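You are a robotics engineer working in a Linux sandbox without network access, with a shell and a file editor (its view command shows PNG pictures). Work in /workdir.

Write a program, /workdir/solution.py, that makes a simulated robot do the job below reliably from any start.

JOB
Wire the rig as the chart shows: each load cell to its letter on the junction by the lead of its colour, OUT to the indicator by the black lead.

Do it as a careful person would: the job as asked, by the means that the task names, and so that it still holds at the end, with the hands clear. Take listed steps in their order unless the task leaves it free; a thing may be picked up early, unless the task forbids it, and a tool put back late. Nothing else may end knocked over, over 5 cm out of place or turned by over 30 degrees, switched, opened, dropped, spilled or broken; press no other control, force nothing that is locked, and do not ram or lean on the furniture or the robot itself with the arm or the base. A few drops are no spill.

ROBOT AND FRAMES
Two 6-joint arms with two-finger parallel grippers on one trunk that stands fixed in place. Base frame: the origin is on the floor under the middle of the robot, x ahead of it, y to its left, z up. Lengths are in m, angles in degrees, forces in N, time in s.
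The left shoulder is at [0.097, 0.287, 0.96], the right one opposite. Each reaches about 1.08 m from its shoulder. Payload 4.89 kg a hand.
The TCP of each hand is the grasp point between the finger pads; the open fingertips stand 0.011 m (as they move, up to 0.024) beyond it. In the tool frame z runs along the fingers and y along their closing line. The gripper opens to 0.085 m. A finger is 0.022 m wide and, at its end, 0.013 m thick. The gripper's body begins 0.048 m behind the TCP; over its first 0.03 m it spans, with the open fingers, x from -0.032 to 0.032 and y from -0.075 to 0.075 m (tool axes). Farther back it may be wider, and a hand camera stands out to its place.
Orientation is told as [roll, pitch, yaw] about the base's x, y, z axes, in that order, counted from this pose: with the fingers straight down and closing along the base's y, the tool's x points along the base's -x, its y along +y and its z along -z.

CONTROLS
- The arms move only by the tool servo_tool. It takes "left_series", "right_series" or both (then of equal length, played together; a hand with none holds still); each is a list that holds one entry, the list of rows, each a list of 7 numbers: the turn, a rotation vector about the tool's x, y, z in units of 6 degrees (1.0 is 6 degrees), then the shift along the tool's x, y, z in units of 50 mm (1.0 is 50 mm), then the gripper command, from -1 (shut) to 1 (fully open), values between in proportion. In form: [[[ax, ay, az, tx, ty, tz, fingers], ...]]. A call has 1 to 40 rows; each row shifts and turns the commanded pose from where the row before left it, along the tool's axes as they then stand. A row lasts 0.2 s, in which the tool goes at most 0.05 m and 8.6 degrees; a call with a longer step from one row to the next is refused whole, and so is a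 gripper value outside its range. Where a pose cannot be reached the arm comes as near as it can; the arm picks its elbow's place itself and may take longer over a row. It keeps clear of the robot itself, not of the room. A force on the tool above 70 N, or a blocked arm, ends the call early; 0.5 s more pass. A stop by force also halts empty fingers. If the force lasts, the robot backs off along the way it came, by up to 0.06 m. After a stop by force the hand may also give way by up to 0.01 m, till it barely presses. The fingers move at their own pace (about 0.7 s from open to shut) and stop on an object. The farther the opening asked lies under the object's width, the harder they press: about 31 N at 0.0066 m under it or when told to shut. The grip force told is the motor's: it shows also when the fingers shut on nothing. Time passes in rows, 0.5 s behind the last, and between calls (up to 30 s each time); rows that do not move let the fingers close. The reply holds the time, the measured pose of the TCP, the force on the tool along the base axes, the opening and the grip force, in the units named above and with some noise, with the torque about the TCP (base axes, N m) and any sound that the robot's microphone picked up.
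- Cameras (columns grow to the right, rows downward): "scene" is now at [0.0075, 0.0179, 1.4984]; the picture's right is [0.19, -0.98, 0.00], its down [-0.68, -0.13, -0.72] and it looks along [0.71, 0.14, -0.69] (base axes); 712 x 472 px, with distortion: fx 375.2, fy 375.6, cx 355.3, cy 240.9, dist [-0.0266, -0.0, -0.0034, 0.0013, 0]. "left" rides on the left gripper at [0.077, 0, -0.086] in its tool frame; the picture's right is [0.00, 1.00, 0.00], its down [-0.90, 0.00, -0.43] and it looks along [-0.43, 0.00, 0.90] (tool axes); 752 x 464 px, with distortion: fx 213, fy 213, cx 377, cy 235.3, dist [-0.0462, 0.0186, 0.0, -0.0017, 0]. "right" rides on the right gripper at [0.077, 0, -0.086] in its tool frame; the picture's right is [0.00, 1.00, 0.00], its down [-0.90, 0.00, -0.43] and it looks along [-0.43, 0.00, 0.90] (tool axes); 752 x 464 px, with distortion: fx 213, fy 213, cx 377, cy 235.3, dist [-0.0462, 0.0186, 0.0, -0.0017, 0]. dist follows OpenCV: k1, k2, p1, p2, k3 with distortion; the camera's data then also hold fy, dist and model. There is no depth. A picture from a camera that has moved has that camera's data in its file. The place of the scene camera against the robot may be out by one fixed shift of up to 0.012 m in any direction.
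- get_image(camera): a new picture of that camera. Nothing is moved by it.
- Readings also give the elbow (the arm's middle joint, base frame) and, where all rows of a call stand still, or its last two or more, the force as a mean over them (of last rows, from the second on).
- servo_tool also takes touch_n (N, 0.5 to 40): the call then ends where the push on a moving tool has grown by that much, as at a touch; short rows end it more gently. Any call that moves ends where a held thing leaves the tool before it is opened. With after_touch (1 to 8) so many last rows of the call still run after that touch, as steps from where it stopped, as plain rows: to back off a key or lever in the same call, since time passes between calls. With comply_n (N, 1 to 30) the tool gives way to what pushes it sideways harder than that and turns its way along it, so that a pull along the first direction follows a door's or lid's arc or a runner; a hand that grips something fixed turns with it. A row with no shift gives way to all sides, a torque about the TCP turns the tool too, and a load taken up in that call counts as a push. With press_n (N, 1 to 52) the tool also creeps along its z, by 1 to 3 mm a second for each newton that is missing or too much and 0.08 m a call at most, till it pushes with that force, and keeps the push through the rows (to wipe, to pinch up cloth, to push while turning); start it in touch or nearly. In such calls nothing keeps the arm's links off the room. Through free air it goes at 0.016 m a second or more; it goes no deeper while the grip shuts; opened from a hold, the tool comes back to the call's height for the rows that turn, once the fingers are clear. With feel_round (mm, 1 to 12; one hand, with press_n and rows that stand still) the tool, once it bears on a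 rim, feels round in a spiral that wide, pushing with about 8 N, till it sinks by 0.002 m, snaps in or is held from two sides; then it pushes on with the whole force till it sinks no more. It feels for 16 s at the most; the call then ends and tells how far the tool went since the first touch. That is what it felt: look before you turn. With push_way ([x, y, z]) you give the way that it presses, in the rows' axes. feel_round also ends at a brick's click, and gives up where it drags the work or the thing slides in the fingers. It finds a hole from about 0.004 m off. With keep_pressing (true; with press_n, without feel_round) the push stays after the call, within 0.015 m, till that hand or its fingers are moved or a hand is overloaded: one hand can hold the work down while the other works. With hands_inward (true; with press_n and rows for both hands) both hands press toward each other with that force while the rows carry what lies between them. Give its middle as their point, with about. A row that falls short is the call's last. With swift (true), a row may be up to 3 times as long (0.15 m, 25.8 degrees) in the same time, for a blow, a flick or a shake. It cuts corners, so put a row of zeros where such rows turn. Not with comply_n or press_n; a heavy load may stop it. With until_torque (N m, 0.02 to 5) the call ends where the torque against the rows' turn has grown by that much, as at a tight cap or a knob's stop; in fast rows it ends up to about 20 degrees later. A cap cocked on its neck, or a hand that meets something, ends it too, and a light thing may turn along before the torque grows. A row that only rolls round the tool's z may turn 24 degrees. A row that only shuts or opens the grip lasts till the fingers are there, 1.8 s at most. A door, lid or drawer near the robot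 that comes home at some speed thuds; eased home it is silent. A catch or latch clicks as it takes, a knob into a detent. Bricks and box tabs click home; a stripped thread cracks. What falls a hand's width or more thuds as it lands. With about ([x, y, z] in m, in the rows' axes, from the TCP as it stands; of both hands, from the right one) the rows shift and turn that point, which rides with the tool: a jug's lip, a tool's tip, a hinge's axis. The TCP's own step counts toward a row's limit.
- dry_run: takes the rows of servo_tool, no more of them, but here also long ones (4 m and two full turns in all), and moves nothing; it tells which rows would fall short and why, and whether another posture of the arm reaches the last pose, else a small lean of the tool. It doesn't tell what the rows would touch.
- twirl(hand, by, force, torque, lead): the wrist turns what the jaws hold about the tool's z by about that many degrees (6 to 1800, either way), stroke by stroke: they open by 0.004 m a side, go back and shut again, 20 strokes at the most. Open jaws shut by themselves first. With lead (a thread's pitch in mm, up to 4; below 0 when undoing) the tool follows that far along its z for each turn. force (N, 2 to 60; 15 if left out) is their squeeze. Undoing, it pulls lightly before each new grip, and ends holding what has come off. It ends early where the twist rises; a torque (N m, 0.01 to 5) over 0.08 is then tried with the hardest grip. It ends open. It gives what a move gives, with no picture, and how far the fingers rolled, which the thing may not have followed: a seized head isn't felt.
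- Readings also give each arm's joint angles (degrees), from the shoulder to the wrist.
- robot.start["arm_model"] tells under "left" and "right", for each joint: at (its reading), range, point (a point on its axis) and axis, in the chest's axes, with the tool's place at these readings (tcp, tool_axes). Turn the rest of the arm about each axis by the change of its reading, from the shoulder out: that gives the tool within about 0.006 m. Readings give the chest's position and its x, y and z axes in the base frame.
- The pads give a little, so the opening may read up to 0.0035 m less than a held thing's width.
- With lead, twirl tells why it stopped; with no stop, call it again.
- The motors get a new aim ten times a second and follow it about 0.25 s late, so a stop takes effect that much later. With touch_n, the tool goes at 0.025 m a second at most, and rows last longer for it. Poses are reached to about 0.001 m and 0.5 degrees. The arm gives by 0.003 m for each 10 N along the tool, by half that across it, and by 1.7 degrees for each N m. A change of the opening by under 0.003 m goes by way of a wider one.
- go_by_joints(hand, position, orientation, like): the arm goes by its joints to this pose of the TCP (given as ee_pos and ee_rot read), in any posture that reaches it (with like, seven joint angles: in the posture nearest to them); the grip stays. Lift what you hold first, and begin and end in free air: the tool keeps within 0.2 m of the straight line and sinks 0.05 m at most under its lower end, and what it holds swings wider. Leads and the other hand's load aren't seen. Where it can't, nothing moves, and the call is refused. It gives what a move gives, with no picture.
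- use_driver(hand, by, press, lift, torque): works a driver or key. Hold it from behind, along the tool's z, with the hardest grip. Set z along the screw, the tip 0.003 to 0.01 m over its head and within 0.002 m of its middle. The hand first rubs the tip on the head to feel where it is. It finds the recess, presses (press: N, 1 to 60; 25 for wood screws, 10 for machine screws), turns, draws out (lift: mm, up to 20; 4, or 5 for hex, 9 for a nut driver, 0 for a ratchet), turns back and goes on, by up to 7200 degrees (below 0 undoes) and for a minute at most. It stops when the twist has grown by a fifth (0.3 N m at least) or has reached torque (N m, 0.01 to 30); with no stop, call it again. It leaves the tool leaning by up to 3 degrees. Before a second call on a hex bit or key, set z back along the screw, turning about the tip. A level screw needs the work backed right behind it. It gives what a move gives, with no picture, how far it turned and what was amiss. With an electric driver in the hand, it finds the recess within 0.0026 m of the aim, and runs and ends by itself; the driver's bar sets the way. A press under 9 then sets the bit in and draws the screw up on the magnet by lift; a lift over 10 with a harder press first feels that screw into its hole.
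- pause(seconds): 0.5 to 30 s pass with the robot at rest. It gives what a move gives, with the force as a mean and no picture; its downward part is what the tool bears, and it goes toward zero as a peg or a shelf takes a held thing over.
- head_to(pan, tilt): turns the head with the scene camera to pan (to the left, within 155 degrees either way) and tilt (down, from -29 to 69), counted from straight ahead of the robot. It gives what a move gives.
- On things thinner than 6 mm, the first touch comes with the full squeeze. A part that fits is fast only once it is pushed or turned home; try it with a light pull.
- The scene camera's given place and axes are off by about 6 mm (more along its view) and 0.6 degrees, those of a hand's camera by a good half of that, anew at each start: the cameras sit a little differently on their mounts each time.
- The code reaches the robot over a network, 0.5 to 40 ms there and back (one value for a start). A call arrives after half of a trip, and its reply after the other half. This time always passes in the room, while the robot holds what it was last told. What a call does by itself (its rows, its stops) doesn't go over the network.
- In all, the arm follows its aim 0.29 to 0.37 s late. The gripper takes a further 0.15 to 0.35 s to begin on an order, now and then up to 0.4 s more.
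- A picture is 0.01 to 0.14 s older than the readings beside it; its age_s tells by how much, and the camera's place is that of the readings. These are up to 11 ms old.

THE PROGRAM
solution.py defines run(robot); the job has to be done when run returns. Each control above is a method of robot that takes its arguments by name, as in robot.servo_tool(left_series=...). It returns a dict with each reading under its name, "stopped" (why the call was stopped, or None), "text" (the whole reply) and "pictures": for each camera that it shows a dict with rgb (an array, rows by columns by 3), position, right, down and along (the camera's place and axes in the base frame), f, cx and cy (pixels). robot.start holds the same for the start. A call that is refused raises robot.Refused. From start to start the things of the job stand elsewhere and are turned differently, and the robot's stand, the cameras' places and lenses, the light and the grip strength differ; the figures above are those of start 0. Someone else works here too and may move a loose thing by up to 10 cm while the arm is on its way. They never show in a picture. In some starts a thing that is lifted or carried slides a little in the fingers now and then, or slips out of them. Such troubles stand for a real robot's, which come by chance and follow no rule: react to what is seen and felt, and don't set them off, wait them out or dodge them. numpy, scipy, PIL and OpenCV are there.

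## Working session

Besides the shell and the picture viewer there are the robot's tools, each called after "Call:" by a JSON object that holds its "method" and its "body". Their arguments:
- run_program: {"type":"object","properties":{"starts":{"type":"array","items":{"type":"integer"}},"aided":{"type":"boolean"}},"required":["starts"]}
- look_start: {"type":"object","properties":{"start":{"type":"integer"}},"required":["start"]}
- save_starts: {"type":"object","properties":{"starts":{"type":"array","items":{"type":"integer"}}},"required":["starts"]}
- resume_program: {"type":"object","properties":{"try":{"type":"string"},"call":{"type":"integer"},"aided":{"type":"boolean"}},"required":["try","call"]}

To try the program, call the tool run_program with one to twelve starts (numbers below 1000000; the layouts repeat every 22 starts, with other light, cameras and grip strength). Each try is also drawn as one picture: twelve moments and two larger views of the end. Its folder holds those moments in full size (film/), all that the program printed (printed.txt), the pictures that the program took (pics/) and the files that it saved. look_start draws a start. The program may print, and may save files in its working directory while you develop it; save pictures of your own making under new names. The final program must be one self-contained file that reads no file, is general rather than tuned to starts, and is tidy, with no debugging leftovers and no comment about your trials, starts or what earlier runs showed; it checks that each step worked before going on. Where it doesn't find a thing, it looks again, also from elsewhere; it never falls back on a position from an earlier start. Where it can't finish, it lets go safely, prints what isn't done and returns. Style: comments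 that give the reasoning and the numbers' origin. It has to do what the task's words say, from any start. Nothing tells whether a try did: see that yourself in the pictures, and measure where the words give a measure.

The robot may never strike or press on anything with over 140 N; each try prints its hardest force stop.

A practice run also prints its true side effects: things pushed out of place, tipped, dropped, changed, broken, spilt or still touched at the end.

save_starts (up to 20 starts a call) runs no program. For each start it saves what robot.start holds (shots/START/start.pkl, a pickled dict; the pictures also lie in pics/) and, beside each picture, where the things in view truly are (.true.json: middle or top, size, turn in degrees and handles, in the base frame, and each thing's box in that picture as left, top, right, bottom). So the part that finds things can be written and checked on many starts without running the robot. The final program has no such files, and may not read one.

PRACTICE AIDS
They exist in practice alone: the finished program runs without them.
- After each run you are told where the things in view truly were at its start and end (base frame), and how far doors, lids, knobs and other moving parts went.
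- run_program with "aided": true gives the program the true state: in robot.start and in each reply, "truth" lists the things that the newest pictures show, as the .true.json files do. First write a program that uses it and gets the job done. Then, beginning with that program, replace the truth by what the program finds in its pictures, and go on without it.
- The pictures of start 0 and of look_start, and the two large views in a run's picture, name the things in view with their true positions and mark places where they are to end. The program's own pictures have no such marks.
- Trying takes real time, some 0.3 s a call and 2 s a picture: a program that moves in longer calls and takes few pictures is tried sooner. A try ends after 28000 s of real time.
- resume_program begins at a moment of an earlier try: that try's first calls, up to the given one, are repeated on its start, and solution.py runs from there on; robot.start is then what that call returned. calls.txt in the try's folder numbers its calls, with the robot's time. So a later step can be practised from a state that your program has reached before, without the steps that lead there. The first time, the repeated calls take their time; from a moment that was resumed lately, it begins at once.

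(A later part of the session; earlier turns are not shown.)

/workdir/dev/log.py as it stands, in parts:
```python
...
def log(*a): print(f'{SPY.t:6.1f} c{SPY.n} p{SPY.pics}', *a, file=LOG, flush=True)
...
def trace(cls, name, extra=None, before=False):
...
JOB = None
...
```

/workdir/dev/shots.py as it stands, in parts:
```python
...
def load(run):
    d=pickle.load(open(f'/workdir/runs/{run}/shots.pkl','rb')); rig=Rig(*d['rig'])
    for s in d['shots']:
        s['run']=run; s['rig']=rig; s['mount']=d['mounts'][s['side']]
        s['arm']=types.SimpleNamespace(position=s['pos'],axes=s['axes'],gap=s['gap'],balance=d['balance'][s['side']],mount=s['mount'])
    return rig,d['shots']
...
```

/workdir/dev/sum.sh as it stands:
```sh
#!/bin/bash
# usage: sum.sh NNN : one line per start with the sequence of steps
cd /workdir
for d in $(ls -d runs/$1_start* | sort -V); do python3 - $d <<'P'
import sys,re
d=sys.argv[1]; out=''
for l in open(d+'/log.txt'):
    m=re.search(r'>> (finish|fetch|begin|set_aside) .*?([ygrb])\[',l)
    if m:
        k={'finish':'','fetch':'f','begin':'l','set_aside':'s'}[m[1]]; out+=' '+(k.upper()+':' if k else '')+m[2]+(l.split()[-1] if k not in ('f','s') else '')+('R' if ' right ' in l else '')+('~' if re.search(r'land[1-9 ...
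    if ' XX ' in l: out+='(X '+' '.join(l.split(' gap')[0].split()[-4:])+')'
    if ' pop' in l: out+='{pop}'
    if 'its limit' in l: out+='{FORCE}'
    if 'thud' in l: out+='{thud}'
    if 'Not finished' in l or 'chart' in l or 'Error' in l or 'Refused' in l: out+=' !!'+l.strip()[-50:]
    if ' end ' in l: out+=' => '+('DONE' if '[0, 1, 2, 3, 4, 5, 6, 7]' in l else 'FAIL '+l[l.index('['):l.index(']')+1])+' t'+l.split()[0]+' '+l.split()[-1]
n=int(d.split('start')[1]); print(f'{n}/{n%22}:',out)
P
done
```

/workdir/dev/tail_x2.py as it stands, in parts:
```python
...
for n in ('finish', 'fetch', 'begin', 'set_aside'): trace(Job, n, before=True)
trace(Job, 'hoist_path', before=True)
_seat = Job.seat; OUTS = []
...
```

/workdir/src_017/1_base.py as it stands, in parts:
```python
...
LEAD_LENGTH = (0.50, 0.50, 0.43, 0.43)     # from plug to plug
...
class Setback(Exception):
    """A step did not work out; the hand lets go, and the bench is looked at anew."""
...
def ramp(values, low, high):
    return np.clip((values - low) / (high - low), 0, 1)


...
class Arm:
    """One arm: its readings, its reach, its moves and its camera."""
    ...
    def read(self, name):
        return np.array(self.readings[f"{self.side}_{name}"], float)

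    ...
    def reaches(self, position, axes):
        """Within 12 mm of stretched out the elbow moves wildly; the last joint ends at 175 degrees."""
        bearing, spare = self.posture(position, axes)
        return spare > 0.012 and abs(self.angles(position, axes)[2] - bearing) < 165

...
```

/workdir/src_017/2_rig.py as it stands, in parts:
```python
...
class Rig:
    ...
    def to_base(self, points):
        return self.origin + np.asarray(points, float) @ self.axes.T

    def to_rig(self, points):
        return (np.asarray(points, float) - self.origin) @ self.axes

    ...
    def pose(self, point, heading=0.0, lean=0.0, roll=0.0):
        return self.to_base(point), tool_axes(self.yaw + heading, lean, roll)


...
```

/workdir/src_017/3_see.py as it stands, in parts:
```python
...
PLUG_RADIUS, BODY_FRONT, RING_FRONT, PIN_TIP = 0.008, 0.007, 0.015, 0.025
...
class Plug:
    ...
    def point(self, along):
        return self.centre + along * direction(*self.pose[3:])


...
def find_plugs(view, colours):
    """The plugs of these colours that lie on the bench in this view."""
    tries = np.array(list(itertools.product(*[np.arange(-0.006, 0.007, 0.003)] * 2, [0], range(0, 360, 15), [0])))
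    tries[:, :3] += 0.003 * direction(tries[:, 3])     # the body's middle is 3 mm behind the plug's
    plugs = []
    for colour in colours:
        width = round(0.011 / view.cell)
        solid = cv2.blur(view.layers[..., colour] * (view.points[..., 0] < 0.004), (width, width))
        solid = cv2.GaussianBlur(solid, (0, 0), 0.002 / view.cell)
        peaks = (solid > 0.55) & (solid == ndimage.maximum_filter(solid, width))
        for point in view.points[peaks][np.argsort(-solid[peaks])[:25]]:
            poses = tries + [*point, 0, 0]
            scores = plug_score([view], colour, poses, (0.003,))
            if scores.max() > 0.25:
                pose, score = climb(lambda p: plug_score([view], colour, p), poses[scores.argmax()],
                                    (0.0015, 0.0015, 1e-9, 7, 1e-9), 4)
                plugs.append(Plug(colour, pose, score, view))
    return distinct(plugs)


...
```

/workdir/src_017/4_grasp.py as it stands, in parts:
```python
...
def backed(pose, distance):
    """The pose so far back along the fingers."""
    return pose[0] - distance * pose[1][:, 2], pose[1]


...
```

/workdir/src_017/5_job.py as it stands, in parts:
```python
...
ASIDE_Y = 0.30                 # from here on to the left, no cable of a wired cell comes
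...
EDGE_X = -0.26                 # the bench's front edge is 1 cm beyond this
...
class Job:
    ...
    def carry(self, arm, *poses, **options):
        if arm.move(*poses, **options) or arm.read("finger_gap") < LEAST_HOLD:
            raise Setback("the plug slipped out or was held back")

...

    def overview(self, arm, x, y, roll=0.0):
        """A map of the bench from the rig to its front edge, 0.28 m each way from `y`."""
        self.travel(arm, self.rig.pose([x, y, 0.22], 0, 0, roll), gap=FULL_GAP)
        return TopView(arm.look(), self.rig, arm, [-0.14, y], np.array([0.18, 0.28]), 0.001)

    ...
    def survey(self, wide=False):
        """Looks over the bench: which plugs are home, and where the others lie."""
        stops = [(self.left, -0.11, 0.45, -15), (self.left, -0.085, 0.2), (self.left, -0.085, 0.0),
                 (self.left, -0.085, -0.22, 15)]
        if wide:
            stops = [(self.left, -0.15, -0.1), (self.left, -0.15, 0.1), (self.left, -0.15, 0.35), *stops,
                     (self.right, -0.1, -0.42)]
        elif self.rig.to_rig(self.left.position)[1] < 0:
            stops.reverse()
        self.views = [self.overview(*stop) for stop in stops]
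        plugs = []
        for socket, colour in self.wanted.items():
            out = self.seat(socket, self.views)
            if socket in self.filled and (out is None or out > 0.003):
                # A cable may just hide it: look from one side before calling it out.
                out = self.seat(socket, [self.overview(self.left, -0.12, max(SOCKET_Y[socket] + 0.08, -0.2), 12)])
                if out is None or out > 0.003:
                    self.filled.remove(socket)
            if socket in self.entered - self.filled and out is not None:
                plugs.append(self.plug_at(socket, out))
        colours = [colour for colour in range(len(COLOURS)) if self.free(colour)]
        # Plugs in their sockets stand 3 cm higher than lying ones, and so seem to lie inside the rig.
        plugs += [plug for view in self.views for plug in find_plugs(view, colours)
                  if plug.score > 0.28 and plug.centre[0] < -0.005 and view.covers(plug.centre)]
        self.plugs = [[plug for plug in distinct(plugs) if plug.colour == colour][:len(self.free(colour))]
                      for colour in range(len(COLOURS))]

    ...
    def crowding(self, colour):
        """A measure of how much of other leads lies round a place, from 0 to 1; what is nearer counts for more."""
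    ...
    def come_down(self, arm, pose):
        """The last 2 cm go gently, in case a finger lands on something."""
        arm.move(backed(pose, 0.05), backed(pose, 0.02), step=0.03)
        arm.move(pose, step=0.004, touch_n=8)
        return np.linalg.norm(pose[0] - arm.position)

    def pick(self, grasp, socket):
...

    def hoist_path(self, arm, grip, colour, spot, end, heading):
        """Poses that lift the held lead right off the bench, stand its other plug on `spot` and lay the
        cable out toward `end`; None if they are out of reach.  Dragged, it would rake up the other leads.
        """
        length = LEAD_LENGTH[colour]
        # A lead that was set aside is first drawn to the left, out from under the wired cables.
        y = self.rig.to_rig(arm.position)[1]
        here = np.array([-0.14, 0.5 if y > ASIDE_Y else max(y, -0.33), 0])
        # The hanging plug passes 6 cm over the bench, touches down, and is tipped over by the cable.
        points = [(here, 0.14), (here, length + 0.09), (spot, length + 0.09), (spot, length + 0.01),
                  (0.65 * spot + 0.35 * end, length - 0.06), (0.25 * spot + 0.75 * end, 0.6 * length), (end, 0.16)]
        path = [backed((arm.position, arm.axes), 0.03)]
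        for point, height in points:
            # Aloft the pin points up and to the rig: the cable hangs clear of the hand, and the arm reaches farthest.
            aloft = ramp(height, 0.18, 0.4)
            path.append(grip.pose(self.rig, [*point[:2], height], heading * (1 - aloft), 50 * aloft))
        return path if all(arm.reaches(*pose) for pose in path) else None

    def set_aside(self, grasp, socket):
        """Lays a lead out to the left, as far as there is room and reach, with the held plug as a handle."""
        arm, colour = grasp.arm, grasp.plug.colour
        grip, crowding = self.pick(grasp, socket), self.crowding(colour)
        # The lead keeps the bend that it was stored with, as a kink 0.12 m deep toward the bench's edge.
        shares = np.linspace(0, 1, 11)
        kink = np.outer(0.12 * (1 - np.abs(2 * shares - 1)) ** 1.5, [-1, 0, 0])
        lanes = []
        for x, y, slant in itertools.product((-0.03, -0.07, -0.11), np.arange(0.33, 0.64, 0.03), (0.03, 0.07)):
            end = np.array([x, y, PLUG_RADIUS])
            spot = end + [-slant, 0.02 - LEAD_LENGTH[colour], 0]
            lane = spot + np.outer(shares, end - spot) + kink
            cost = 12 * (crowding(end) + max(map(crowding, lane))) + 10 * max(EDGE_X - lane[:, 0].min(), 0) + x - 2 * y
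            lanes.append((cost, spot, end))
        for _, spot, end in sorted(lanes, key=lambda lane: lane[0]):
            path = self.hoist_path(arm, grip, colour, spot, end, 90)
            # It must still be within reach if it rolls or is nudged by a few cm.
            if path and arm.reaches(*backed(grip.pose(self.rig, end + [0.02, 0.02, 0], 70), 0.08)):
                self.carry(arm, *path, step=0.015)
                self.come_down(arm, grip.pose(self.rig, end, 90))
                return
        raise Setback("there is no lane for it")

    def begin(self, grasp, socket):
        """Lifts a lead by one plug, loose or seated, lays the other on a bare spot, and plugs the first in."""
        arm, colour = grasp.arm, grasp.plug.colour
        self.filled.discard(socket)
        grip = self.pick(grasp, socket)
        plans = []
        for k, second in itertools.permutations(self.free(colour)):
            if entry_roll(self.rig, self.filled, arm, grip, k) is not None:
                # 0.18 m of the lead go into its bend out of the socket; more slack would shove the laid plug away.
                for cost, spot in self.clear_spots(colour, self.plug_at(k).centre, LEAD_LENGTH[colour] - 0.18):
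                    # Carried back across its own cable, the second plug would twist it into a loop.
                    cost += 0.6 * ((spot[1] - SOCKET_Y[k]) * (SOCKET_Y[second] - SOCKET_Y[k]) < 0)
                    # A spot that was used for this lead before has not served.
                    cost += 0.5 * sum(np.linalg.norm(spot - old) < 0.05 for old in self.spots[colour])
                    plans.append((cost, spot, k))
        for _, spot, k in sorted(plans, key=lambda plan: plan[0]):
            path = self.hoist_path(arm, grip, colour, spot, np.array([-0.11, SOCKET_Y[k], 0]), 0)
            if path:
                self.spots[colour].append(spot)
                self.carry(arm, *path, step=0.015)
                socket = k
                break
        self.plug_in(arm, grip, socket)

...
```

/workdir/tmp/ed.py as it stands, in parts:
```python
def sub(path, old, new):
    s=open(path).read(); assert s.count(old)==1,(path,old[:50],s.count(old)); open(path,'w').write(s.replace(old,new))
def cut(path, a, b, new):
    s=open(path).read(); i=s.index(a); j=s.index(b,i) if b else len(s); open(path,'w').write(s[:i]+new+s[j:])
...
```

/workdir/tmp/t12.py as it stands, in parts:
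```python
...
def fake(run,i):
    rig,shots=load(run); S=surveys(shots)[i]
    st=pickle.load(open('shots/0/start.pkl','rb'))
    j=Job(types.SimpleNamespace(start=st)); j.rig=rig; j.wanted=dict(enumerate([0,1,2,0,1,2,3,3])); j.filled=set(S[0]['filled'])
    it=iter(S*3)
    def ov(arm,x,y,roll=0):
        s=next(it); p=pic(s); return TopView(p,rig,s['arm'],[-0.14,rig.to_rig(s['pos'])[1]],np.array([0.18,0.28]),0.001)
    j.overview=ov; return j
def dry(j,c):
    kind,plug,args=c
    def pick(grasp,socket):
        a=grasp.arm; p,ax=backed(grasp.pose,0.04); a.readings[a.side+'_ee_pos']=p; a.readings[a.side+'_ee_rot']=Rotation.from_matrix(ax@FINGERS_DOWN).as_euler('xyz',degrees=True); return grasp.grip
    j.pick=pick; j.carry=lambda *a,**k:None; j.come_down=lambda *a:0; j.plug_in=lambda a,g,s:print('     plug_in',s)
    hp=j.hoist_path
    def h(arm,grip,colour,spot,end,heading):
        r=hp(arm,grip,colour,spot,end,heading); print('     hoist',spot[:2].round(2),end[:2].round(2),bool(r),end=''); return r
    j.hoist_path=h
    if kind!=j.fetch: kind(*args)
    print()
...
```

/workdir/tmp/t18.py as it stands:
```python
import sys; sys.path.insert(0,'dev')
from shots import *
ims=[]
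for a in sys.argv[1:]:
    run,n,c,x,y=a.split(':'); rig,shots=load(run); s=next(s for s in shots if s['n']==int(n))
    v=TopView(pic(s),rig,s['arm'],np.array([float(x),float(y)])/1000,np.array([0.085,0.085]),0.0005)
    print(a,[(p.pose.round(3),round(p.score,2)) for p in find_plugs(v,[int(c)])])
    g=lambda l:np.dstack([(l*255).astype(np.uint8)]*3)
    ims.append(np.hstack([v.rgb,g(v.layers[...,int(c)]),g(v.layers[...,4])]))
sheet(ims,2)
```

```bash
cd /workdir && python3 - <<'P'
exec(open('tmp/ed.py').read())
S='src/3_see.py'
sub(S,'''        solid = cv2.blur(view.layers[..., colour] * (view.points[..., 0] < 0.004), (width, width))
''','''        # The closing fills the streak of gloss along a plug's back, some 3 mm wide.
        layer = ndimage.grey_closing(view.layers[..., colour], round(0.004 / view.cell))
        solid = cv2.blur(layer * (view.points[..., 0] < 0.004), (width, width))
''')
sub(S,"np.arange(-0.006, 0.007, 0.003)","np.arange(-0.009, 0.01, 0.003)")
sub(J,'''    def overview(self, arm, x, y, roll=0.0):''','''    def overview(self, arm, x, y, roll=0.0, lean=0.0):''')
sub(J,"self.rig.pose([x, y, 0.22], 0, 0, roll)","self.rig.pose([x, y, 0.22], 0, lean, roll)")
sub(J,"(self.left, -0.11, 0.45, -15)","(self.left, -0.11, 0.47, -8, 8)")
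sub(J,'''        arm.move(pose, step=0.004, touch_n=8)
        return np.linalg.norm(pose[0] - arm.position)
''','''        for _ in range(2):
            if arm.move(pose, step=0.004, touch_n=8) or np.linalg.norm(pose[0] - arm.position) < 0.002:
                break
        return np.linalg.norm(pose[0] - arm.position)
''')
cut(J,'    def hoist_path(','    def set_aside(','''    def aloft(self, grip, point, height, heading):
        """The hand with a plug so high over a point.

        High up the pin points up and to the rig: the cable hangs clear of the hand, and the arm reaches farthest.
        """
        share = ramp(height, 0.18, 0.4)
        return grip.pose(self.rig, [*point[:2], height], heading * (1 - share), 50 * share)

    def hoist(self, arm, grip, colour, heading):
        """Lifts the held lead right off the bench; dragged, it would rake up the other leads."""
        y = self.rig.to_rig(arm.position)[1]
        # A lead that was set aside is first drawn to the left, out from under the wired cables.
        y = 0.5 if y > ASIDE_Y else max(y, -0.33)
        self.carry(arm, backed((arm.position, arm.axes), 0.03), step=0.015)
        for place in ([-0.14, y], [-0.14, y - 0.3 * np.sign(y)]):
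            low, high = (self.aloft(grip, place, height, heading) for height in (0.18, LEAD_LENGTH[colour] + 0.09))
            if arm.reaches(*low) and arm.reaches(*high):
                self.carry(arm, low, step=0.015)
                # A lead weighs well under 1 N: if it pulls, it is caught, and is tried from another side.
                caught = arm.move(high, step=0.015, touch_n=6)
                self.carry(arm, low if caught else high, step=0.015)
                if not caught:
                    return
        raise Setback("the lead is caught")

    def laying_path(self, arm, grip, colour, spot, end, heading):
        """Poses that stand a hoisted lead's other plug on `spot` and lay the cable out toward `end`, or None."""
        length = LEAD_LENGTH[colour]
        # The hanging plug passes 6 cm over the bench, touches down, and is tipped over by the cable.
        points = [(spot, length + 0.09), (spot, length + 0.01), (0.65 * spot + 0.35 * end, length - 0.06),
                  (0.25 * spot + 0.75 * end, 0.6 * length), (end, 0.16)]
        path = [self.aloft(grip, point, height, heading) for point, height in points]
        return path if all(arm.reaches(*pose) for pose in path) else None

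''')
sub(J,'''        for x, y, slant in itertools.product((-0.03, -0.07, -0.11), np.arange(0.33, 0.64, 0.03), (0.03, 0.07)):
            end = np.array([x, y, PLUG_RADIUS])
            spot = end + [-slant, 0.02 - LEAD_LENGTH[colour], 0]
            lane = spot + np.outer(shares, end - spot) + kink
            cost = 12 * (crowding(end) + max(map(crowding, lane))) + 10 * max(EDGE_X - lane[:, 0].min(), 0) + x - 2 * y
            lanes.append((cost, spot, end))
''','''        # The hanging plug may land 0.1 m off, so no lane is nearer to the edge than these.
        for x, y in itertools.product((-0.03, -0.07, -0.11), np.arange(0.33, 0.64, 0.03)):
            end = np.array([x, y, PLUG_RADIUS])
            spot = end + [-0.03, 0.02 - LEAD_LENGTH[colour], 0]
            lane = spot + np.outer(shares, end - spot) + kink
            lanes.append((12 * (crowding(end) + max(map(crowding, lane))) + 4 * x - 2 * y, spot, end))
''')
sub(J,'''            path = self.hoist_path(arm, grip, colour, spot, end, 90)
''','''            path = self.laying_path(arm, grip, colour, spot, end, 90)
''')
sub(J,'''                self.carry(arm, *path, step=0.015)
                self.come_down(arm, grip.pose(self.rig, end, 90))''','''                self.hoist(arm, grip, colour, 90)
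                self.carry(arm, *path, step=0.015)
                self.come_down(arm, grip.pose(self.rig, end, 90))''')
sub(J,"path = self.hoist_path(arm, grip, colour, spot, np.array","path = self.laying_path(arm, grip, colour, spot, np.array")
sub(J,'''                self.spots[colour].append(spot)
''','''                self.spots[colour].append(spot)
                self.hoist(arm, grip, colour, 0)
''')
T='dev/tail_x2.py'
sub(T,"trace(Job, 'hoist_path', before=True)",'''_lp = Job.laying_path
def laying_path(self, arm, grip, colour, spot, end, heading):
    r = _lp(self, arm, grip, colour, spot, end, heading)
    if r: log('   lay', spot[:2].round(2), end[:2].round(2))
    return r
Job.laying_path = laying_path
_mv = Arm.move
def move(self, *poses, **k):
    r = _mv(self, *poses, **k)
    if poses and not r and JOB.rig and np.linalg.norm(self.position - poses[-1][0]) > 0.002:
        import sys
        log('   miss', sys._getframe(1).f_code.co_name, ((self.position - poses[-1][0]) * 1e3).round(1), k)
    return r
Arm.move = move''')
s=open('tmp/t12.py').read().replace('hoist_path','laying_path').replace("j.come_down=lambda *a:0;","j.come_down=lambda *a:0; j.hoist=lambda *a:0;").replace("def ov(arm,x,y,roll=0):","def ov(arm,x,y,roll=0,lean=0):").replace("it=iter(S*3)","it=iter(S[::-1]*3 if S[0]['pos'][1]<S[-1]['pos'][1] else S*3); j.left.readings['left_ee_pos']=rig.to_base([0,0.3,0.2])")
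open('tmp/t12.py','w').write(s)
P
python3 tmp/t18.py 017_start147:31:3:-92:232 017_start162:98:3:-136:228; python3 tmp/t12.py 017_start162:0 017_start158:0 017_start158:1 017_start143:0 | sed -E 's/hoist [^h]*False//g; s/ +/ /g' | cut -c1-200; dev/build.sh dev/log.py dev/tail_x2.py
```

```text
017_start147:31:3:-92:232 [(array([ -0.092,   0.231,   0.008, 241.34 ,  -0.   ]), np.float64(0.42)), (array([-0.021,  0.308,  0.008, 20.086, -0.   ]), np.float64(0.19))]
017_start162:98:3:-136:228 [(array([ -0.135,   0.227,   0.008, 229.061,  -0.   ]), np.float64(0.43))]
017_start162 0 set() 2.0 0.1 ('set_aside', 2, array([ -0.155, 0.201, 0.008, 123.858, 0. ])) hoist [-0.14 0.22] [-0.11 0.63] True
017_start158 0 set() 1.6 0.1 ('set_aside', 2, array([ -0.235, 0.063, 0.008, 102.84 , 0. ])) hoist [-0.14 0.22] [-0.11 0.63] True
017_start158 1 set() 1.5 0.1 ('set_aside', 3, array([-0.137, 0.158, 0.008, 74.896, 0. ])) hoist [-0.06 0.16] [-0.03 0.57] True
017_start143 0 set() 1.7 0.1 ('set_aside', 2, array([-0.226, 0.15 , 0.008, 93.303, -0. ])) hoist [-0.14 0.19] [-0.11 0.6 ] True
1279 solution.py
```

Call:
{"method": "run_program", "body": {"starts": [144,146,151,153,154,159,160,161,163,164,177,184]}}

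```text
start 144: the program ran to its end; ended at 713 s after 384 calls; force stops 0; side effects: none; picture: runs/019_start144/film.png
truly, at the start (base frame, m): red lead middle [0.746, 0.304, 0.743]; red plug middle [0.712, 0.418, 0.748], turned 22.0 degrees; red plug middle [0.76, 0.436, 0.748], turned 21.0 degrees; black lead middle [0.783, 0.165, 0.743]; black plug middle [0.779, 0.289, 0.748], turned -10.0 degrees; black plug middle [0.83, 0.279, 0.748], turned -10.0 degrees; yellow lead middle [0.765, -0.136, 0.744]; yellow plug middle [0.681, -0.026, 0.748], turned -158.0 degrees; yellow plug middle [0.728, -0.002, 0.748], turned 27.0 degrees; green lead middle [0.741, -0.183, 0.745]; green plug middle [0.801, -0.065, 0.748], turned -32.0 degrees; green plug middle [0.84, -0.092, 0.748], turned -42.0 degrees
truly, at the end (base frame, m): red lead middle [0.764, 0.151, 0.761]; red plug middle [0.88, 0.23, 0.78], turned 49.0 degrees; red plug middle [0.88, 0.043, 0.78], turned 87.0 degrees; black lead middle [0.762, -0.049, 0.757]; black plug middle [0.879, -0.001, 0.779], turned 79.0 degrees; black plug middle [0.879, -0.105, 0.779], turned 79.0 degrees; yellow lead middle [0.764, 0.257, 0.757]; yellow plug middle [0.88, 0.4, 0.78], turned -81.0 degrees; yellow plug middle [0.88, 0.131, 0.78], turned -89.0 degrees; green lead middle [0.763, 0.2, 0.761]; green plug middle [0.88, 0.087, 0.78], turned -90.0 degrees; green plug middle [0.88, 0.315, 0.78], turned -92.0 degrees; yellow duster middle [0.765, -0.547, 0.765]

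start 146: the program ran to its end; ended at 644 s after 353 calls; force stops 0; side effects: none; picture: runs/019_start146/film.png
truly, at the start (base frame, m): red lead middle [0.713, 0.271, 0.743]; red plug middle [0.667, 0.391, 0.748], turned 10.0 degrees; red plug middle [0.718, 0.4, 0.748], turned 10.0 degrees; black lead middle [0.87, 0.383, 0.743]; black plug middle [0.833, 0.48, 0.748], turned 36.0 degrees; black plug middle [0.875, 0.511, 0.748], turned 35.0 degrees; yellow lead middle [0.665, -0.038, 0.743]; yellow plug middle [0.695, 0.102, 0.748], turned -36.0 degrees; yellow plug middle [0.738, 0.071, 0.748], turned -36.0 degrees; green lead middle [0.797, -0.036, 0.743]; green plug middle [0.788, 0.097, 0.748], turned 172.0 degrees; green plug middle [0.839, 0.091, 0.748], turned -7.0 degrees
truly, at the end (base frame, m): red lead middle [0.762, 0.238, 0.76]; red plug middle [0.88, 0.33, 0.78], turned -90.0 degrees; red plug middle [0.88, 0.143, 0.78], turned 89.0 degrees; black lead middle [0.773, 0.086, 0.759]; black plug middle [0.88, 0.099, 0.78], turned 91.0 degrees; black plug middle [0.88, -0.005, 0.78], turned -106.0 degrees; yellow lead middle [0.771, 0.36, 0.764]; yellow plug middle [0.88, 0.231, 0.78], turned -91.0 degrees; yellow plug middle [0.88, 0.5, 0.78], turned -88.0 degrees; green lead middle [0.763, 0.313, 0.761]; green plug middle [0.88, 0.415, 0.78], turned -112.0 degrees; green plug middle [0.88, 0.187, 0.78], turned 88.0 degrees; knurled weight top middle [0.3, 0.835, 0.768], turned 90.0 degrees; yellow duster middle [0.765, -0.447, 0.765]

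start 151: the program ran to its end; ended at 624 s after 350 calls; force stops 0; side effects: none; picture: runs/019_start151/film.png
truly, at the start (base frame, m): red lead middle [0.645, 0.343, 0.743]; red plug middle [0.654, 0.472, 0.748], turned -16.0 degrees; red plug middle [0.704, 0.458, 0.748], turned -16.0 degrees; black lead middle [0.724, 0.25, 0.743]; black plug middle [0.772, 0.364, 0.748], turned -35.0 degrees; black plug middle [0.815, 0.334, 0.748], turned -35.0 degrees; yellow lead middle [0.752, -0.041, 0.744]; yellow plug middle [0.681, 0.077, 0.748], turned -158.0 degrees; yellow plug middle [0.729, 0.097, 0.748], turned -158.0 degrees; green lead middle [0.802, -0.127, 0.744]; green plug middle [0.831, 0.002, 0.748], turned -169.0 degrees; green plug middle [0.88, -0.017, 0.748], turned 156.0 degrees
truly, at the end (base frame, m): red lead middle [0.763, 0.2, 0.762]; red plug middle [0.88, 0.28, 0.78], turned -79.0 degrees; red plug middle [0.88, 0.093, 0.78], turned 89.0 degrees; black lead middle [0.762, 0.002, 0.76]; black plug middle [0.88, 0.049, 0.78], turned 86.0 degrees; black plug middle [0.88, -0.055, 0.78], turned 89.0 degrees; yellow lead middle [0.801, 0.3, 0.755]; yellow plug middle [0.88, 0.181, 0.78], turned 91.0 degrees; yellow plug middle [0.88, 0.45, 0.78], turned 90.0 degrees; green lead middle [0.769, 0.244, 0.764]; green plug middle [0.88, 0.365, 0.78], turned -88.0 degrees; green plug middle [0.88, 0.137, 0.78], turned 90.0 degrees; knurled weight top middle [0.3, 0.785, 0.768], turned 90.0 degrees; yellow duster middle [0.765, -0.497, 0.765]

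start 153: the program ran to its end; ended at 641 s after 349 calls; force stops 0; side effects: none; picture: runs/019_start153/film.png
truly, at the start (base frame, m): red lead middle [0.689, 0.365, 0.743]; red plug middle [0.653, 0.488, 0.748], turned 5.0 degrees; red plug middle [0.704, 0.493, 0.748], turned 5.0 degrees; black lead middle [0.831, 0.225, 0.743]; black plug middle [0.79, 0.343, 0.748], turned 7.0 degrees; black plug middle [0.842, 0.349, 0.748], turned 7.0 degrees; yellow lead middle [0.715, -0.044, 0.743]; yellow plug middle [0.67, 0.087, 0.748], turned 8.0 degrees; yellow plug middle [0.721, 0.095, 0.748], turned -172.0 degrees; green lead middle [0.801, -0.018, 0.743]; green plug middle [0.814, 0.115, 0.748], turned -16.0 degrees; green plug middle [0.864, 0.1, 0.748], turned -17.0 degrees
truly, at the end (base frame, m): red lead middle [0.763, 0.239, 0.758]; red plug middle [0.88, 0.33, 0.78], turned -94.0 degrees; red plug middle [0.88, 0.143, 0.78], turned 79.0 degrees; black lead middle [0.762, 0.051, 0.759]; black plug middle [0.88, 0.099, 0.78], turned 83.0 degrees; black plug middle [0.88, -0.005, 0.78], turned 86.0 degrees; yellow lead middle [0.771, 0.357, 0.763]; yellow plug middle [0.88, 0.231, 0.78], turned -90.0 degrees; yellow plug middle [0.88, 0.5, 0.78], turned 94.0 degrees; green lead middle [0.762, 0.31, 0.761]; green plug middle [0.88, 0.415, 0.78], turned 85.0 degrees; green plug middle [0.88, 0.187, 0.78], turned 89.0 degrees; knurled weight top middle [0.3, 0.835, 0.768], turned 90.0 degrees; yellow duster middle [0.765, -0.447, 0.765]

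start 154: the program ran to its end; ended at 644 s after 349 calls; force stops 0; side effects: none; picture: runs/019_start154/film.png
truly, at the start (base frame, m): red lead middle [0.668, 0.245, 0.743]; red plug middle [0.657, 0.376, 0.748], turned -33.0 degrees; red plug middle [0.7, 0.348, 0.748], turned -33.0 degrees; black lead middle [0.805, 0.208, 0.743]; black plug middle [0.755, 0.321, 0.748], turned 12.0 degrees; black plug middle [0.806, 0.332, 0.748], turned 12.0 degrees; yellow lead middle [0.763, -0.094, 0.745]; yellow plug middle [0.671, 0.011, 0.748], turned -140.0 degrees; yellow plug middle [0.709, 0.029, 0.748], turned 29.0 degrees; green lead middle [0.727, -0.054, 0.743]; green plug middle [0.771, 0.072, 0.748], turned -35.0 degrees; green plug middle [0.821, 0.043, 0.748], turned 154.0 degrees
truly, at the end (base frame, m): red lead middle [0.766, 0.165, 0.76]; red plug middle [0.88, 0.28, 0.78], turned -88.0 degrees; red plug middle [0.88, 0.093, 0.78], turned -82.0 degrees; black lead middle [0.762, 0.0, 0.759]; black plug middle [0.88, 0.049, 0.779], turned -85.0 degrees; black plug middle [0.88, -0.055, 0.78], turned 89.0 degrees; yellow lead middle [0.762, 0.316, 0.758]; yellow plug middle [0.88, 0.45, 0.78], turned 56.0 degrees; yellow plug middle [0.88, 0.181, 0.78], turned 89.0 degrees; green lead middle [0.761, 0.252, 0.759]; green plug middle [0.88, 0.365, 0.78], turned -89.0 degrees; green plug middle [0.88, 0.137, 0.78], turned 63.0 degrees; yellow duster middle [0.765, -0.497, 0.765]

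start 159: the program ran to its end; ended at 630 s after 349 calls; force stops 0; side effects: none; picture: runs/019_start159/film.png
truly, at the start (base frame, m): red lead middle [0.67, 0.204, 0.743]; red plug middle [0.661, 0.336, 0.748], turned -31.0 degrees; red plug middle [0.705, 0.308, 0.748], turned -32.0 degrees; black lead middle [0.745, 0.256, 0.743]; black plug middle [0.759, 0.379, 0.748], turned -18.0 degrees; black plug middle [0.808, 0.363, 0.748], turned -18.0 degrees; yellow lead middle [0.711, -0.062, 0.743]; yellow plug middle [0.652, 0.063, 0.748], turned 14.0 degrees; yellow plug middle [0.703, 0.076, 0.748], turned 15.0 degrees; green lead middle [0.807, -0.115, 0.743]; green plug middle [0.764, 0.012, 0.748], turned -173.0 degrees; green plug middle [0.815, 0.019, 0.748], turned 10.0 degrees
truly, at the end (base frame, m): red lead middle [0.766, 0.117, 0.76]; red plug middle [0.88, 0.23, 0.779], turned -85.0 degrees; red plug middle [0.88, 0.043, 0.78], turned 85.0 degrees; black lead middle [0.762, -0.049, 0.761]; black plug middle [0.88, -0.001, 0.78], turned -91.0 degrees; black plug middle [0.88, -0.105, 0.78], turned 91.0 degrees; yellow lead middle [0.762, 0.267, 0.758]; yellow plug middle [0.88, 0.4, 0.78], turned 51.0 degrees; yellow plug middle [0.88, 0.131, 0.78], turned 85.0 degrees; green lead middle [0.77, 0.196, 0.766]; green plug middle [0.88, 0.087, 0.78], turned -90.0 degrees; green plug middle [0.88, 0.315, 0.78], turned 89.0 degrees; knurled weight top middle [0.3, 0.735, 0.768], turned 90.0 degrees; yellow duster middle [0.765, -0.547, 0.765]

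start 160: the program ran to its end; ended at 747 s after 397 calls; force stops 0; side effects: none; picture: runs/019_start160/film.png
truly, at the start (base frame, m): red lead middle [0.694, 0.249, 0.743]; red plug middle [0.674, 0.376, 0.748], turned -3.0 degrees; red plug middle [0.726, 0.373, 0.748], turned -3.0 degrees; black lead middle [0.761, 0.135, 0.743]; black plug middle [0.812, 0.248, 0.748], turned -37.0 degrees; black plug middle [0.854, 0.217, 0.748], turned -36.0 degrees; yellow lead middle [0.756, -0.149, 0.744]; yellow plug middle [0.659, -0.049, 0.748], turned 33.0 degrees; yellow plug middle [0.702, -0.021, 0.747], turned 33.0 degrees; green lead middle [0.842, -0.146, 0.764]; green plug middle [0.792, -0.054, 0.747], turned -163.0 degrees; green plug middle [0.838, -0.04, 0.748], turned 16.0 degrees
truly, at the end (base frame, m): red lead middle [0.763, 0.145, 0.761]; red plug middle [0.88, 0.23, 0.78], turned 92.0 degrees; red plug middle [0.88, 0.043, 0.78], turned 91.0 degrees; black lead middle [0.762, -0.049, 0.759]; black plug middle [0.88, -0.001, 0.78], turned -8.0 degrees; black plug middle [0.88, -0.104, 0.78], turned 92.0 degrees; yellow lead middle [0.764, 0.264, 0.754]; yellow plug middle [0.88, 0.4, 0.78], turned -89.0 degrees; yellow plug middle [0.88, 0.131, 0.78], turned 87.0 degrees; green lead middle [0.8, 0.196, 0.768]; green plug middle [0.88, 0.087, 0.78], turned -89.0 degrees; green plug middle [0.879, 0.315, 0.781], turned 99.0 degrees; yellow duster middle [0.765, -0.547, 0.765]

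start 161: the program ran to its end; ended at 649 s after 352 calls; force stops 0; side effects: none; picture: runs/019_start161/film.png
truly, at the start (base frame, m): red lead middle [0.723, 0.126, 0.744]; red plug middle [0.683, 0.25, 0.748], turned 7.0 degrees; red plug middle [0.734, 0.252, 0.748], turned 9.0 degrees; black lead middle [0.769, 0.213, 0.743]; black plug middle [0.751, 0.334, 0.748], turned -2.0 degrees; black plug middle [0.803, 0.333, 0.748], turned -4.0 degrees; yellow lead middle [0.679, -0.169, 0.743]; yellow plug middle [0.659, -0.032, 0.748], turned -2.0 degrees; yellow plug middle [0.711, -0.034, 0.748], turned -2.0 degrees; green lead middle [0.8, -0.161, 0.743]; green plug middle [0.813, -0.028, 0.748], turned 163.0 degrees; green plug middle [0.862, -0.043, 0.748], turned -16.0 degrees
truly, at the end (base frame, m): red lead middle [0.761, 0.138, 0.759]; red plug middle [0.879, 0.23, 0.779], turned -81.0 degrees; red plug middle [0.88, 0.043, 0.78], turned -86.0 degrees; black lead middle [0.762, -0.05, 0.759]; black plug middle [0.88, -0.001, 0.78], turned -70.0 degrees; black plug middle [0.88, -0.105, 0.78], turned 87.0 degrees; yellow lead middle [0.769, 0.257, 0.762]; yellow plug middle [0.88, 0.131, 0.78], turned -90.0 degrees; yellow plug middle [0.88, 0.4, 0.78], turned -90.0 degrees; green lead middle [0.762, 0.211, 0.76]; green plug middle [0.88, 0.315, 0.78], turned 81.0 degrees; green plug middle [0.88, 0.087, 0.78], turned 92.0 degrees; yellow duster middle [0.765, -0.547, 0.765]

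start 163: the program ran to its end; ended at 637 s after 349 calls; force stops 0; side effects: none; picture: runs/019_start163/film.png
truly, at the start (base frame, m): red lead middle [0.743, 0.399, 0.743]; red plug middle [0.702, 0.512, 0.748], turned 23.0 degrees; red plug middle [0.75, 0.532, 0.748], turned 23.0 degrees; black lead middle [0.795, 0.212, 0.743]; black plug middle [0.776, 0.334, 0.748], turned -3.0 degrees; black plug middle [0.828, 0.331, 0.748], turned -1.0 degrees; yellow lead middle [0.719, -0.043, 0.743]; yellow plug middle [0.681, 0.09, 0.748], turned 5.0 degrees; yellow plug middle [0.733, 0.095, 0.748], turned 6.0 degrees; green lead middle [0.864, -0.002, 0.743]; green plug middle [0.833, 0.123, 0.748], turned -174.0 degrees; green plug middle [0.877, 0.135, 0.748], turned 11.0 degrees
truly, at the end (base frame, m): red lead middle [0.763, 0.247, 0.76]; red plug middle [0.88, 0.33, 0.78], turned -90.0 degrees; red plug middle [0.88, 0.143, 0.78], turned 102.0 degrees; black lead middle [0.762, 0.05, 0.758]; black plug middle [0.88, 0.099, 0.779], turned -84.0 degrees; black plug middle [0.88, -0.005, 0.78], turned 87.0 degrees; yellow lead middle [0.762, 0.366, 0.758]; yellow plug middle [0.88, 0.5, 0.78], turned -89.0 degrees; yellow plug middle [0.88, 0.231, 0.78], turned 107.0 degrees; green lead middle [0.762, 0.307, 0.759]; green plug middle [0.88, 0.415, 0.78], turned 90.0 degrees; green plug middle [0.88, 0.187, 0.78], turned 70.0 degrees; yellow duster middle [0.765, -0.447, 0.765]

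start 164: the program ran to its end; ended at 723 s after 401 calls; force stops 0; side effects: none; picture: runs/019_start164/film.png
truly, at the start (base frame, m): red lead middle [0.716, 0.262, 0.743]; red plug middle [0.665, 0.38, 0.748], turned 12.0 degrees; red plug middle [0.715, 0.391, 0.748], turned 12.0 degrees; black lead middle [0.841, 0.269, 0.743]; black plug middle [0.827, 0.392, 0.748], turned -5.0 degrees; black plug middle [0.878, 0.387, 0.748], turned -5.0 degrees; yellow lead middle [0.746, -0.07, 0.745]; yellow plug middle [0.677, 0.051, 0.748], turned 19.0 degrees; yellow plug middle [0.724, 0.066, 0.748], turned 17.0 degrees; green lead middle [0.778, -0.087, 0.744]; green plug middle [0.828, 0.037, 0.748], turned -32.0 degrees; green plug middle [0.872, 0.008, 0.748], turned -34.0 degrees
truly, at the end (base frame, m): red lead middle [0.763, 0.198, 0.761]; red plug middle [0.879, 0.28, 0.779], turned 82.0 degrees; red plug middle [0.88, 0.093, 0.78], turned 93.0 degrees; black lead middle [0.762, 0.001, 0.759]; black plug middle [0.88, 0.049, 0.779], turned 86.0 degrees; black plug middle [0.88, -0.055, 0.78], turned 87.0 degrees; yellow lead middle [0.765, 0.307, 0.76]; yellow plug middle [0.88, 0.181, 0.779], turned -97.0 degrees; yellow plug middle [0.879, 0.45, 0.779], turned -81.0 degrees; green lead middle [0.769, 0.242, 0.763]; green plug middle [0.88, 0.365, 0.78], turned -91.0 degrees; green plug middle [0.88, 0.137, 0.78], turned 89.0 degrees; yellow duster middle [0.765, -0.497, 0.765]

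start 177: the program ran to its end; ended at 644 s after 352 calls; force stops 0; side effects: none; picture: runs/019_start177/film.png
truly, at the start (base frame, m): red lead middle [0.765, 0.208, 0.745]; red plug middle [0.69, 0.315, 0.748], turned 25.0 degrees; red plug middle [0.736, 0.329, 0.748], turned 23.0 degrees; black lead middle [0.806, 0.268, 0.743]; black plug middle [0.791, 0.391, 0.748], turned -4.0 degrees; black plug middle [0.843, 0.386, 0.748], turned 173.0 degrees; yellow lead middle [0.712, -0.165, 0.743]; yellow plug middle [0.687, -0.029, 0.748], turned 0.0 degrees; yellow plug middle [0.739, -0.029, 0.748], turned 0.0 degrees; green lead middle [0.766, -0.014, 0.743]; green plug middle [0.726, 0.119, 0.748], turned 167.0 degrees; green plug middle [0.775, 0.106, 0.748], turned -13.0 degrees
truly, at the end (base frame, m): red lead middle [0.762, 0.188, 0.76]; red plug middle [0.88, 0.28, 0.78], turned 98.0 degrees; red plug middle [0.88, 0.093, 0.78], turned 89.0 degrees; black lead middle [0.762, 0.001, 0.759]; black plug middle [0.88, 0.049, 0.78], turned 91.0 degrees; black plug middle [0.88, -0.055, 0.78], turned 87.0 degrees; yellow lead middle [0.767, 0.319, 0.761]; yellow plug middle [0.88, 0.181, 0.78], turned 82.0 degrees; yellow plug middle [0.88, 0.45, 0.78], turned 90.0 degrees; green lead middle [0.764, 0.236, 0.761]; green plug middle [0.88, 0.365, 0.78], turned 89.0 degrees; green plug middle [0.88, 0.137, 0.78], turned 88.0 degrees; yellow duster middle [0.765, -0.497, 0.765]

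start 184: the program ran to its end; ended at 625 s after 350 calls; force stops 0; side effects: none; picture: runs/019_start184/film.png
truly, at the start (base frame, m): red lead middle [0.831, 0.392, 0.748]; red plug middle [0.74, 0.481, 0.748], turned -145.0 degrees; red plug middle [0.782, 0.511, 0.748], turned 35.0 degrees; black lead middle [0.753, 0.247, 0.743]; black plug middle [0.797, 0.363, 0.748], turned -33.0 degrees; black plug middle [0.84, 0.334, 0.748], turned -33.0 degrees; yellow lead middle [0.69, -0.114, 0.743]; yellow plug middle [0.653, 0.02, 0.748], turned 5.0 degrees; yellow plug middle [0.705, 0.024, 0.748], turned 5.0 degrees; green lead middle [0.855, -0.098, 0.743]; green plug middle [0.796, 0.014, 0.748], turned -152.0 degrees; green plug middle [0.842, 0.038, 0.748], turned 28.0 degrees
truly, at the end (base frame, m): red lead middle [0.762, 0.183, 0.759]; red plug middle [0.88, 0.28, 0.78], turned -89.0 degrees; red plug middle [0.88, 0.093, 0.78], turned -87.0 degrees; black lead middle [0.762, 0.0, 0.76]; black plug middle [0.88, 0.049, 0.78], turned -90.0 degrees; black plug middle [0.88, -0.055, 0.78], turned 87.0 degrees; yellow lead middle [0.768, 0.308, 0.761]; yellow plug middle [0.88, 0.181, 0.78], turned -92.0 degrees; yellow plug middle [0.88, 0.45, 0.78], turned -45.0 degrees; green lead middle [0.764, 0.267, 0.76]; green plug middle [0.88, 0.365, 0.78], turned -65.0 degrees; green plug middle [0.88, 0.137, 0.78], turned -15.0 degrees; yellow duster middle [0.765, -0.497, 0.765]
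```

```bash
cd /workdir && cp -r src src_019 && sed -i "s/    if 'thud' in l/    if ' miss ' in l: out+='{m}'\n    if 'thud' in l/" dev/sum.sh && dev/sum.sh 019; grep -h " miss " runs/019_*/log.txt | cut -c1-120 | head -20
```

```text
144/12: {m}{m}{m}{m}{m}{m}{m}{m} S:r{m}{m}{m}{m}{m}{m} S:b{m}{m}{m}{m}{m}{m}{m}{m} L:y0{m}{m}{m}{m}{m}{m}{m}{m} L:y0{m}{pop}{m}{m}{m}{m} y0{m}{m}{m} L:g1{m}{m}{m}{m}{m}{m}{m}{m}{m} g4{m}{m}{m} L:r2{m}{m}{m}{m} r5{m}{m}{m}{m}{m} L:b6{m}{m}{m}{m}{m}{m} b7{m}{m}{m}{m}{m}{m} => DONE t713.3 1303s
146/14: {m}{m}{m}{m}{m}{m}{m}{m}{m}{m}{m}{m} S:r{m}{m}{m}{m}{m}{m}{m}{m}{m} S:b{m}{m}{m}{m}{m}{m}{m}{m}{m} L:y0{m}{m}{m}{m}{m}{m}{m} y3{m}{m}{m}{m}{m}{m}{m}{m} L:g1{m}{m}{m}{m}{m}{m}{m}{m}{m} g4{m}{m}{m}{m}{m}{m} L:r2{m}{m}{m}{m}{m}{m}{m}{m}{m} r5{m}{m}{m}{m}{m}{m}{m}{m}{m} L:b6{m}{m}{m}{m}{m}{m}{m}{m}{m} b7{m}{m}{m}{m}{m}{m}{m}{m}{m}{m} => DONE t643.9 1114s
151/19: {m}{m}{m}{m}{m}{m}{m}{m}{m}{m} S:r{m}{m}{m} S:b{m}{m}{m}{m}{m} L:y0{m}{m}{m}{m}{m} y3{m}{m}{m}{m}{m}{m} L:g1{m}{m}{m}{m} g4{m}{m}{m}{m} L:r2{m}{m}{m}{m}{m} r5{m}{m}{m}{m}{m}{m}{m} L:b6{m}{m}{m}{m}{m}{m}{m} b7{m}{m}{m}{m} => DONE t623.9 1108s
153/21: {m} S:r{m}{m} S:b{m}{m} L:y0{m}{m} y3 L:g1{m}{m}{m} g4{m} L:r2{m}{m}{m}{m} r5{m} L:b6{m} b7{m}{m} => DONE t641.2 1103s
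154/0: {m}{m}{m}{m}{m}{m} S:r{m}{m}{m}{m}{m}{m}{m} S:b{m}{m}{m}{m}{m} L:y0{m}{m}{m}{m}{m} y3{m}{m}{m}{m} L:g1{m}{m}{m} g4{m}{m}{m}{m}{m}{m} L:r2{m}{m}{m}{m}{m}{m}{m}{m} r5{m}{m} L:b6{m}{m}{m}{m}{m} b7{m}{m}{m}{m} => DONE t644.0 1130s
159/5: {m}{m}{m}{m}{m} S:r{m}{m} S:b L:y0{m}{m}{m} y3 L:g1{m}{m}{m}{m}{m}{m} g4{m}{m} L:r2{m}{m}{m}{m}{m} r5{m} L:b6{m}{m} b7{m}{m} => DONE t630.2 1114s
160/6: {m}{m}{m}{m}{m}{m}{m}{m}{m}{m} S:r{m}{m}{m}{m}{m}{m}{m} S:b{m}{m}{m}{m} L:y0{m}{m}{m}{m}{m}{m} y3{m}{m} L:g1~{m}{m}{m}{m}{m}{m}(X did not go in){m}{m}{m}{m} L:g1{m}{m}{m} g4{m}{m}{m}{m} L:r2{m}{m}{m}{m}{m}{m}{m}{m} r5{m}{m}{m} L:b6{m}{m}{m}{m}{m}{m}{m}{m}{m} b7{m}{m}{m} => DONE t747.1 1324s
161/7: {m}{m}{m}{m}{m} S:r{m}{m} S:b{m} L:y0{m}{m}{m}{m}{m}{m} y3{m}{m} L:g1{m}{m}{m}{m}{m} g4{m} L:r2{m} r5{m}{m} L:b6{m}{m} b7{m}{m}{m} => DONE t649.2 1112s
163/9: {m}{m}{m}{m}{m}{m} S:r{m}{m}{m}{m}{m}{m} S:b{m}{m}{m} L:y0{m}{m}{m}{m}{m}{m} y3{m}{m}{m}{m}{m}{m}{m} L:g1{m}{m}{m}{m}{m}{m} g4{m}{m}{m} L:r2{m}{m}{m}{m}{m}{m}{m}{m} r5{m}{m}{m}{m}{m} L:b6{m}{m}{m}{m}{m}{m}{m}{m}{m} b7{m}{m}{m} => DONE t637.1 1092s
164/10: {m}{m}{m}{m}{m}{m}{m}{m} S:r{m}{m}{m}{m}{m}{m} S:b{m}{m}{m}{m}{m}{m} L:y0{m}{m} y3{m}{m}{m}{m}{m}{m} L:g1~{m}{m}(X did not go in){m}{m} L:g1{m}{m}{m}{m} g4{m}{m}{m}{m} L:r2{m}{m}{m}{m}{m} r5{m}{m} L:b6{m}{m}{m}{m}{m} b7{m}{m} => DONE t722.7 1321s
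177/1: {m}{m}{m}{m}{m}{m}{m}{m} S:r{m}{m}{m}{m}{m}{m} S:b{m}{m} L:y0{m}{m}{m} y0{m}{m}{m}{m}{m} L:g1{m}{m}{m}{m}{m} g4{m}{m}{m} L:r2{m}{m}{m}{m} r5{m}{m}{m}{m}{m} L:b6{m}{m}{m} b7{m}{m}{m}{m}{m}{m} => DONE t643.9 1122s
184/8: {m}{m}{m}{m}{m}{m}{m} S:r{m}{m}{m}{m}{m}{m}{m} S:b{m}{m}{m}{m}{m} L:y0{m}{m}{m}{m}{m}{m} y3{m}{m}{m} L:g1{m}{m}{m}{m}{m}{m}{m} g4{m} L:r2{m}{m}{m}{m}{m}{m} r5{m}{m} L:b6{m}{m}{m}{m}{m} b7{m}{m}{m}{m}{m}{m}{m} => DONE t625.3 1107s
   9.8 c4 p1    miss travel [1.3 1.5 0.3] {'gap': 0.085}
  13.6 c7 p2    miss travel [ 1.2 -2.   2.4] {'gap': 0.085}
  36.1 c22 p7    miss park [ 3.8  0.7 -2.5] {}
  41.0 c23 p7    miss travel [ 0.7 -1.1  2.6] {'gap': 0.085}
  43.9 c26 p8    miss travel [ 0.5  2.5 -0.1] {'gap': 0.085}
  56.4 c35 p11    miss park [-3.1  2.  -2.2] {}
  66.5 c42 p13    miss travel [ 2.  -1.8 -1.1] {'gap': 0.085}
  69.4 c45 p14    miss travel [-4.  -0.8  3.7] {'gap': 0.085}
  76.7 c48 p15    miss travel [ 1.6 -0.5 -3.1] {'gap': 0.027}
  79.3 c51 p16    miss come_down [ 1.3  1.9 -0.8] {'step': 0.03}
  81.0 c52 p16    miss come_down [-1.7 -0.7  0.9] {'step': 0.004, 'touch_n': 8}
 114.2 c62 p16    miss carry [-2.7 -2.8 -1.4] {'step': 0.015}
 116.1 c63 p16    miss come_down [2.3 0.6 0.5] {'step': 0.03}
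 118.0 c64 p16    miss come_down [-2.   1.1 -0. ] {'step': 0.004, 'touch_n': 8}
 140.8 c80 p20    miss travel [-1.8 -0.1  3.9] {'gap': 0.027}
 178.7 c93 p21    miss carry [ 1.  -2.5 -1.8] {'step': 0.015}
 180.6 c94 p21    miss come_down [1.  2.2 0.3] {'step': 0.03}
 185.0 c97 p21    miss let_go [-1.   0.3 -1.8] {'step': 0.03}
 188.5 c98 p21    miss travel [ 0.5 -0.1  2. ] {'gap': 0.085}
 191.7 c101 p22    miss travel [-1.5  2.7  0.1] {'gap': 0.085}
```

```bash
cd /workdir && sed -i "/out+='{m}'/d" dev/sum.sh && python3 - <<'P'
import sys,re; sys.path.insert(0,'/workdir/dev')
from shots import *
stops=np.array([[-0.11,0.47,0.22],[-0.085,0.2,0.22],[-0.085,0,0.22],[-0.085,-0.22,0.22]])
for run in ('019_start144','019_start146','019_start153'):
    rig,shots=load(run); L=open(f'runs/{run}/log.txt').read()
    E=[]
    for s in shots:
        if s['tag']=='overview':
            p=rig.to_rig(s['pos']); e=(p-stops[np.argmin(np.linalg.norm(stops-p,axis=1))])*1e3; E.append(e)
            m=re.search(rf"p{s['n']-1} +miss travel (\[.*?\]) {{'gap': 0.085}}\n",L)
            if m and s['n']<32: print(run[-3:],s['n'],m[1],'after pause',e.round(1))
    print('rms',np.sqrt((np.array(E)**2).mean(0)).round(2))
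P
grep -h "commanded" runs/01[79]*/log.txt | cut -c1-200 | head -2;  grep -o "the commanded pose[^\"]*" -r runs/0*/printed.txt runs/0*/calls.txt | head -2
```

```text
144 14 [ 2.  -1.8 -1.1] after pause [ 2.  -1.5 -0.9]
144 15 [-4.  -0.8  3.7] after pause [-3.8  0.8  3.4]
144 22 [ 0.5 -0.1  2. ] after pause [ 0.6 -0.1  1.8]
144 23 [-1.5  2.7  0.1] after pause [-1.7  2.9 -0.2]
144 24 [ 1.3 -2.2 -1.8] after pause [ 1.3 -1.9 -1.4]
144 25 [ 0.7 -2.3 -0.8] after pause [ 0.4 -2.  -0.7]
144 28 [ 0.3 -1.2 -3.1] after pause [ 0.3 -1.1 -3.2]
144 29 [-0.3  3.3  1.5] after pause [-0.3  3.3  1.5]
144 30 [ 1.4 -1.3  0.7] after pause [ 1.3 -1.1  1. ]
144 31 [ 2.7 -0.3 -2.3] after pause [ 2.7  0.4 -2.6]
rms [1.61 1.45 1.59]
146 12 [-1.2  1.6 -4.2] after pause [-1.7  2.1 -4.3]
146 13 [-0.8 -2.4  1.7] after pause [-0.9 -2.   1.7]
146 14 [ 1.9 -2.8 -2.2] after pause [ 1.9 -2.6 -2.1]
146 15 [ 1.   3.  -2.1] after pause [ 0.6  4.1 -2.2]
146 18 [-0.7 -2.4  1.3] after pause [-0.8 -2.3  1.3]
146 19 [-2.5  2.7 -2.9] after pause [-2.6  3.2 -2.7]
146 22 [1.5 0.7 1.5] after pause [1.5 0.7 1.7]
146 23 [ 0.  -3.9  0.8] after pause [-0.3 -3.   0.8]
146 24 [ 3.1  1.  -0.2] after pause [ 3.   1.4 -0.1]
146 25 [-0.6 -2.  -2.5] after pause [-0.6 -1.2 -2.2]
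146 28 [-4.4 -3.6 -1.1] after pause [-4.4 -3.  -1.3]
146 29 [0.9 0.8 3.1] after pause [0.8 0.9 3.2]
146 30 [ 1.2 -1.2 -2. ] after pause [ 1.2 -0.9 -2. ]
rms [2.13 2.24 2.04]
153 25 [1.1 2.5 0.4] after pause [1.1 2.5 0.3]
rms [0.9  1.01 0.9 ]
 576.0 c326 p75    ! servo_tool thud row 34 (left hand): the held thing left the tool; the commanded pose is now the [0.4, 1.2, -0.4]
runs/005_start0/printed.txt:the commanded pose now lies on the row's line, as far along as the tool got t 5.7 []
runs/005_start0/printed.txt:the commanded pose now lies on the row's line, as far along as the tool got t 9.1 []
```

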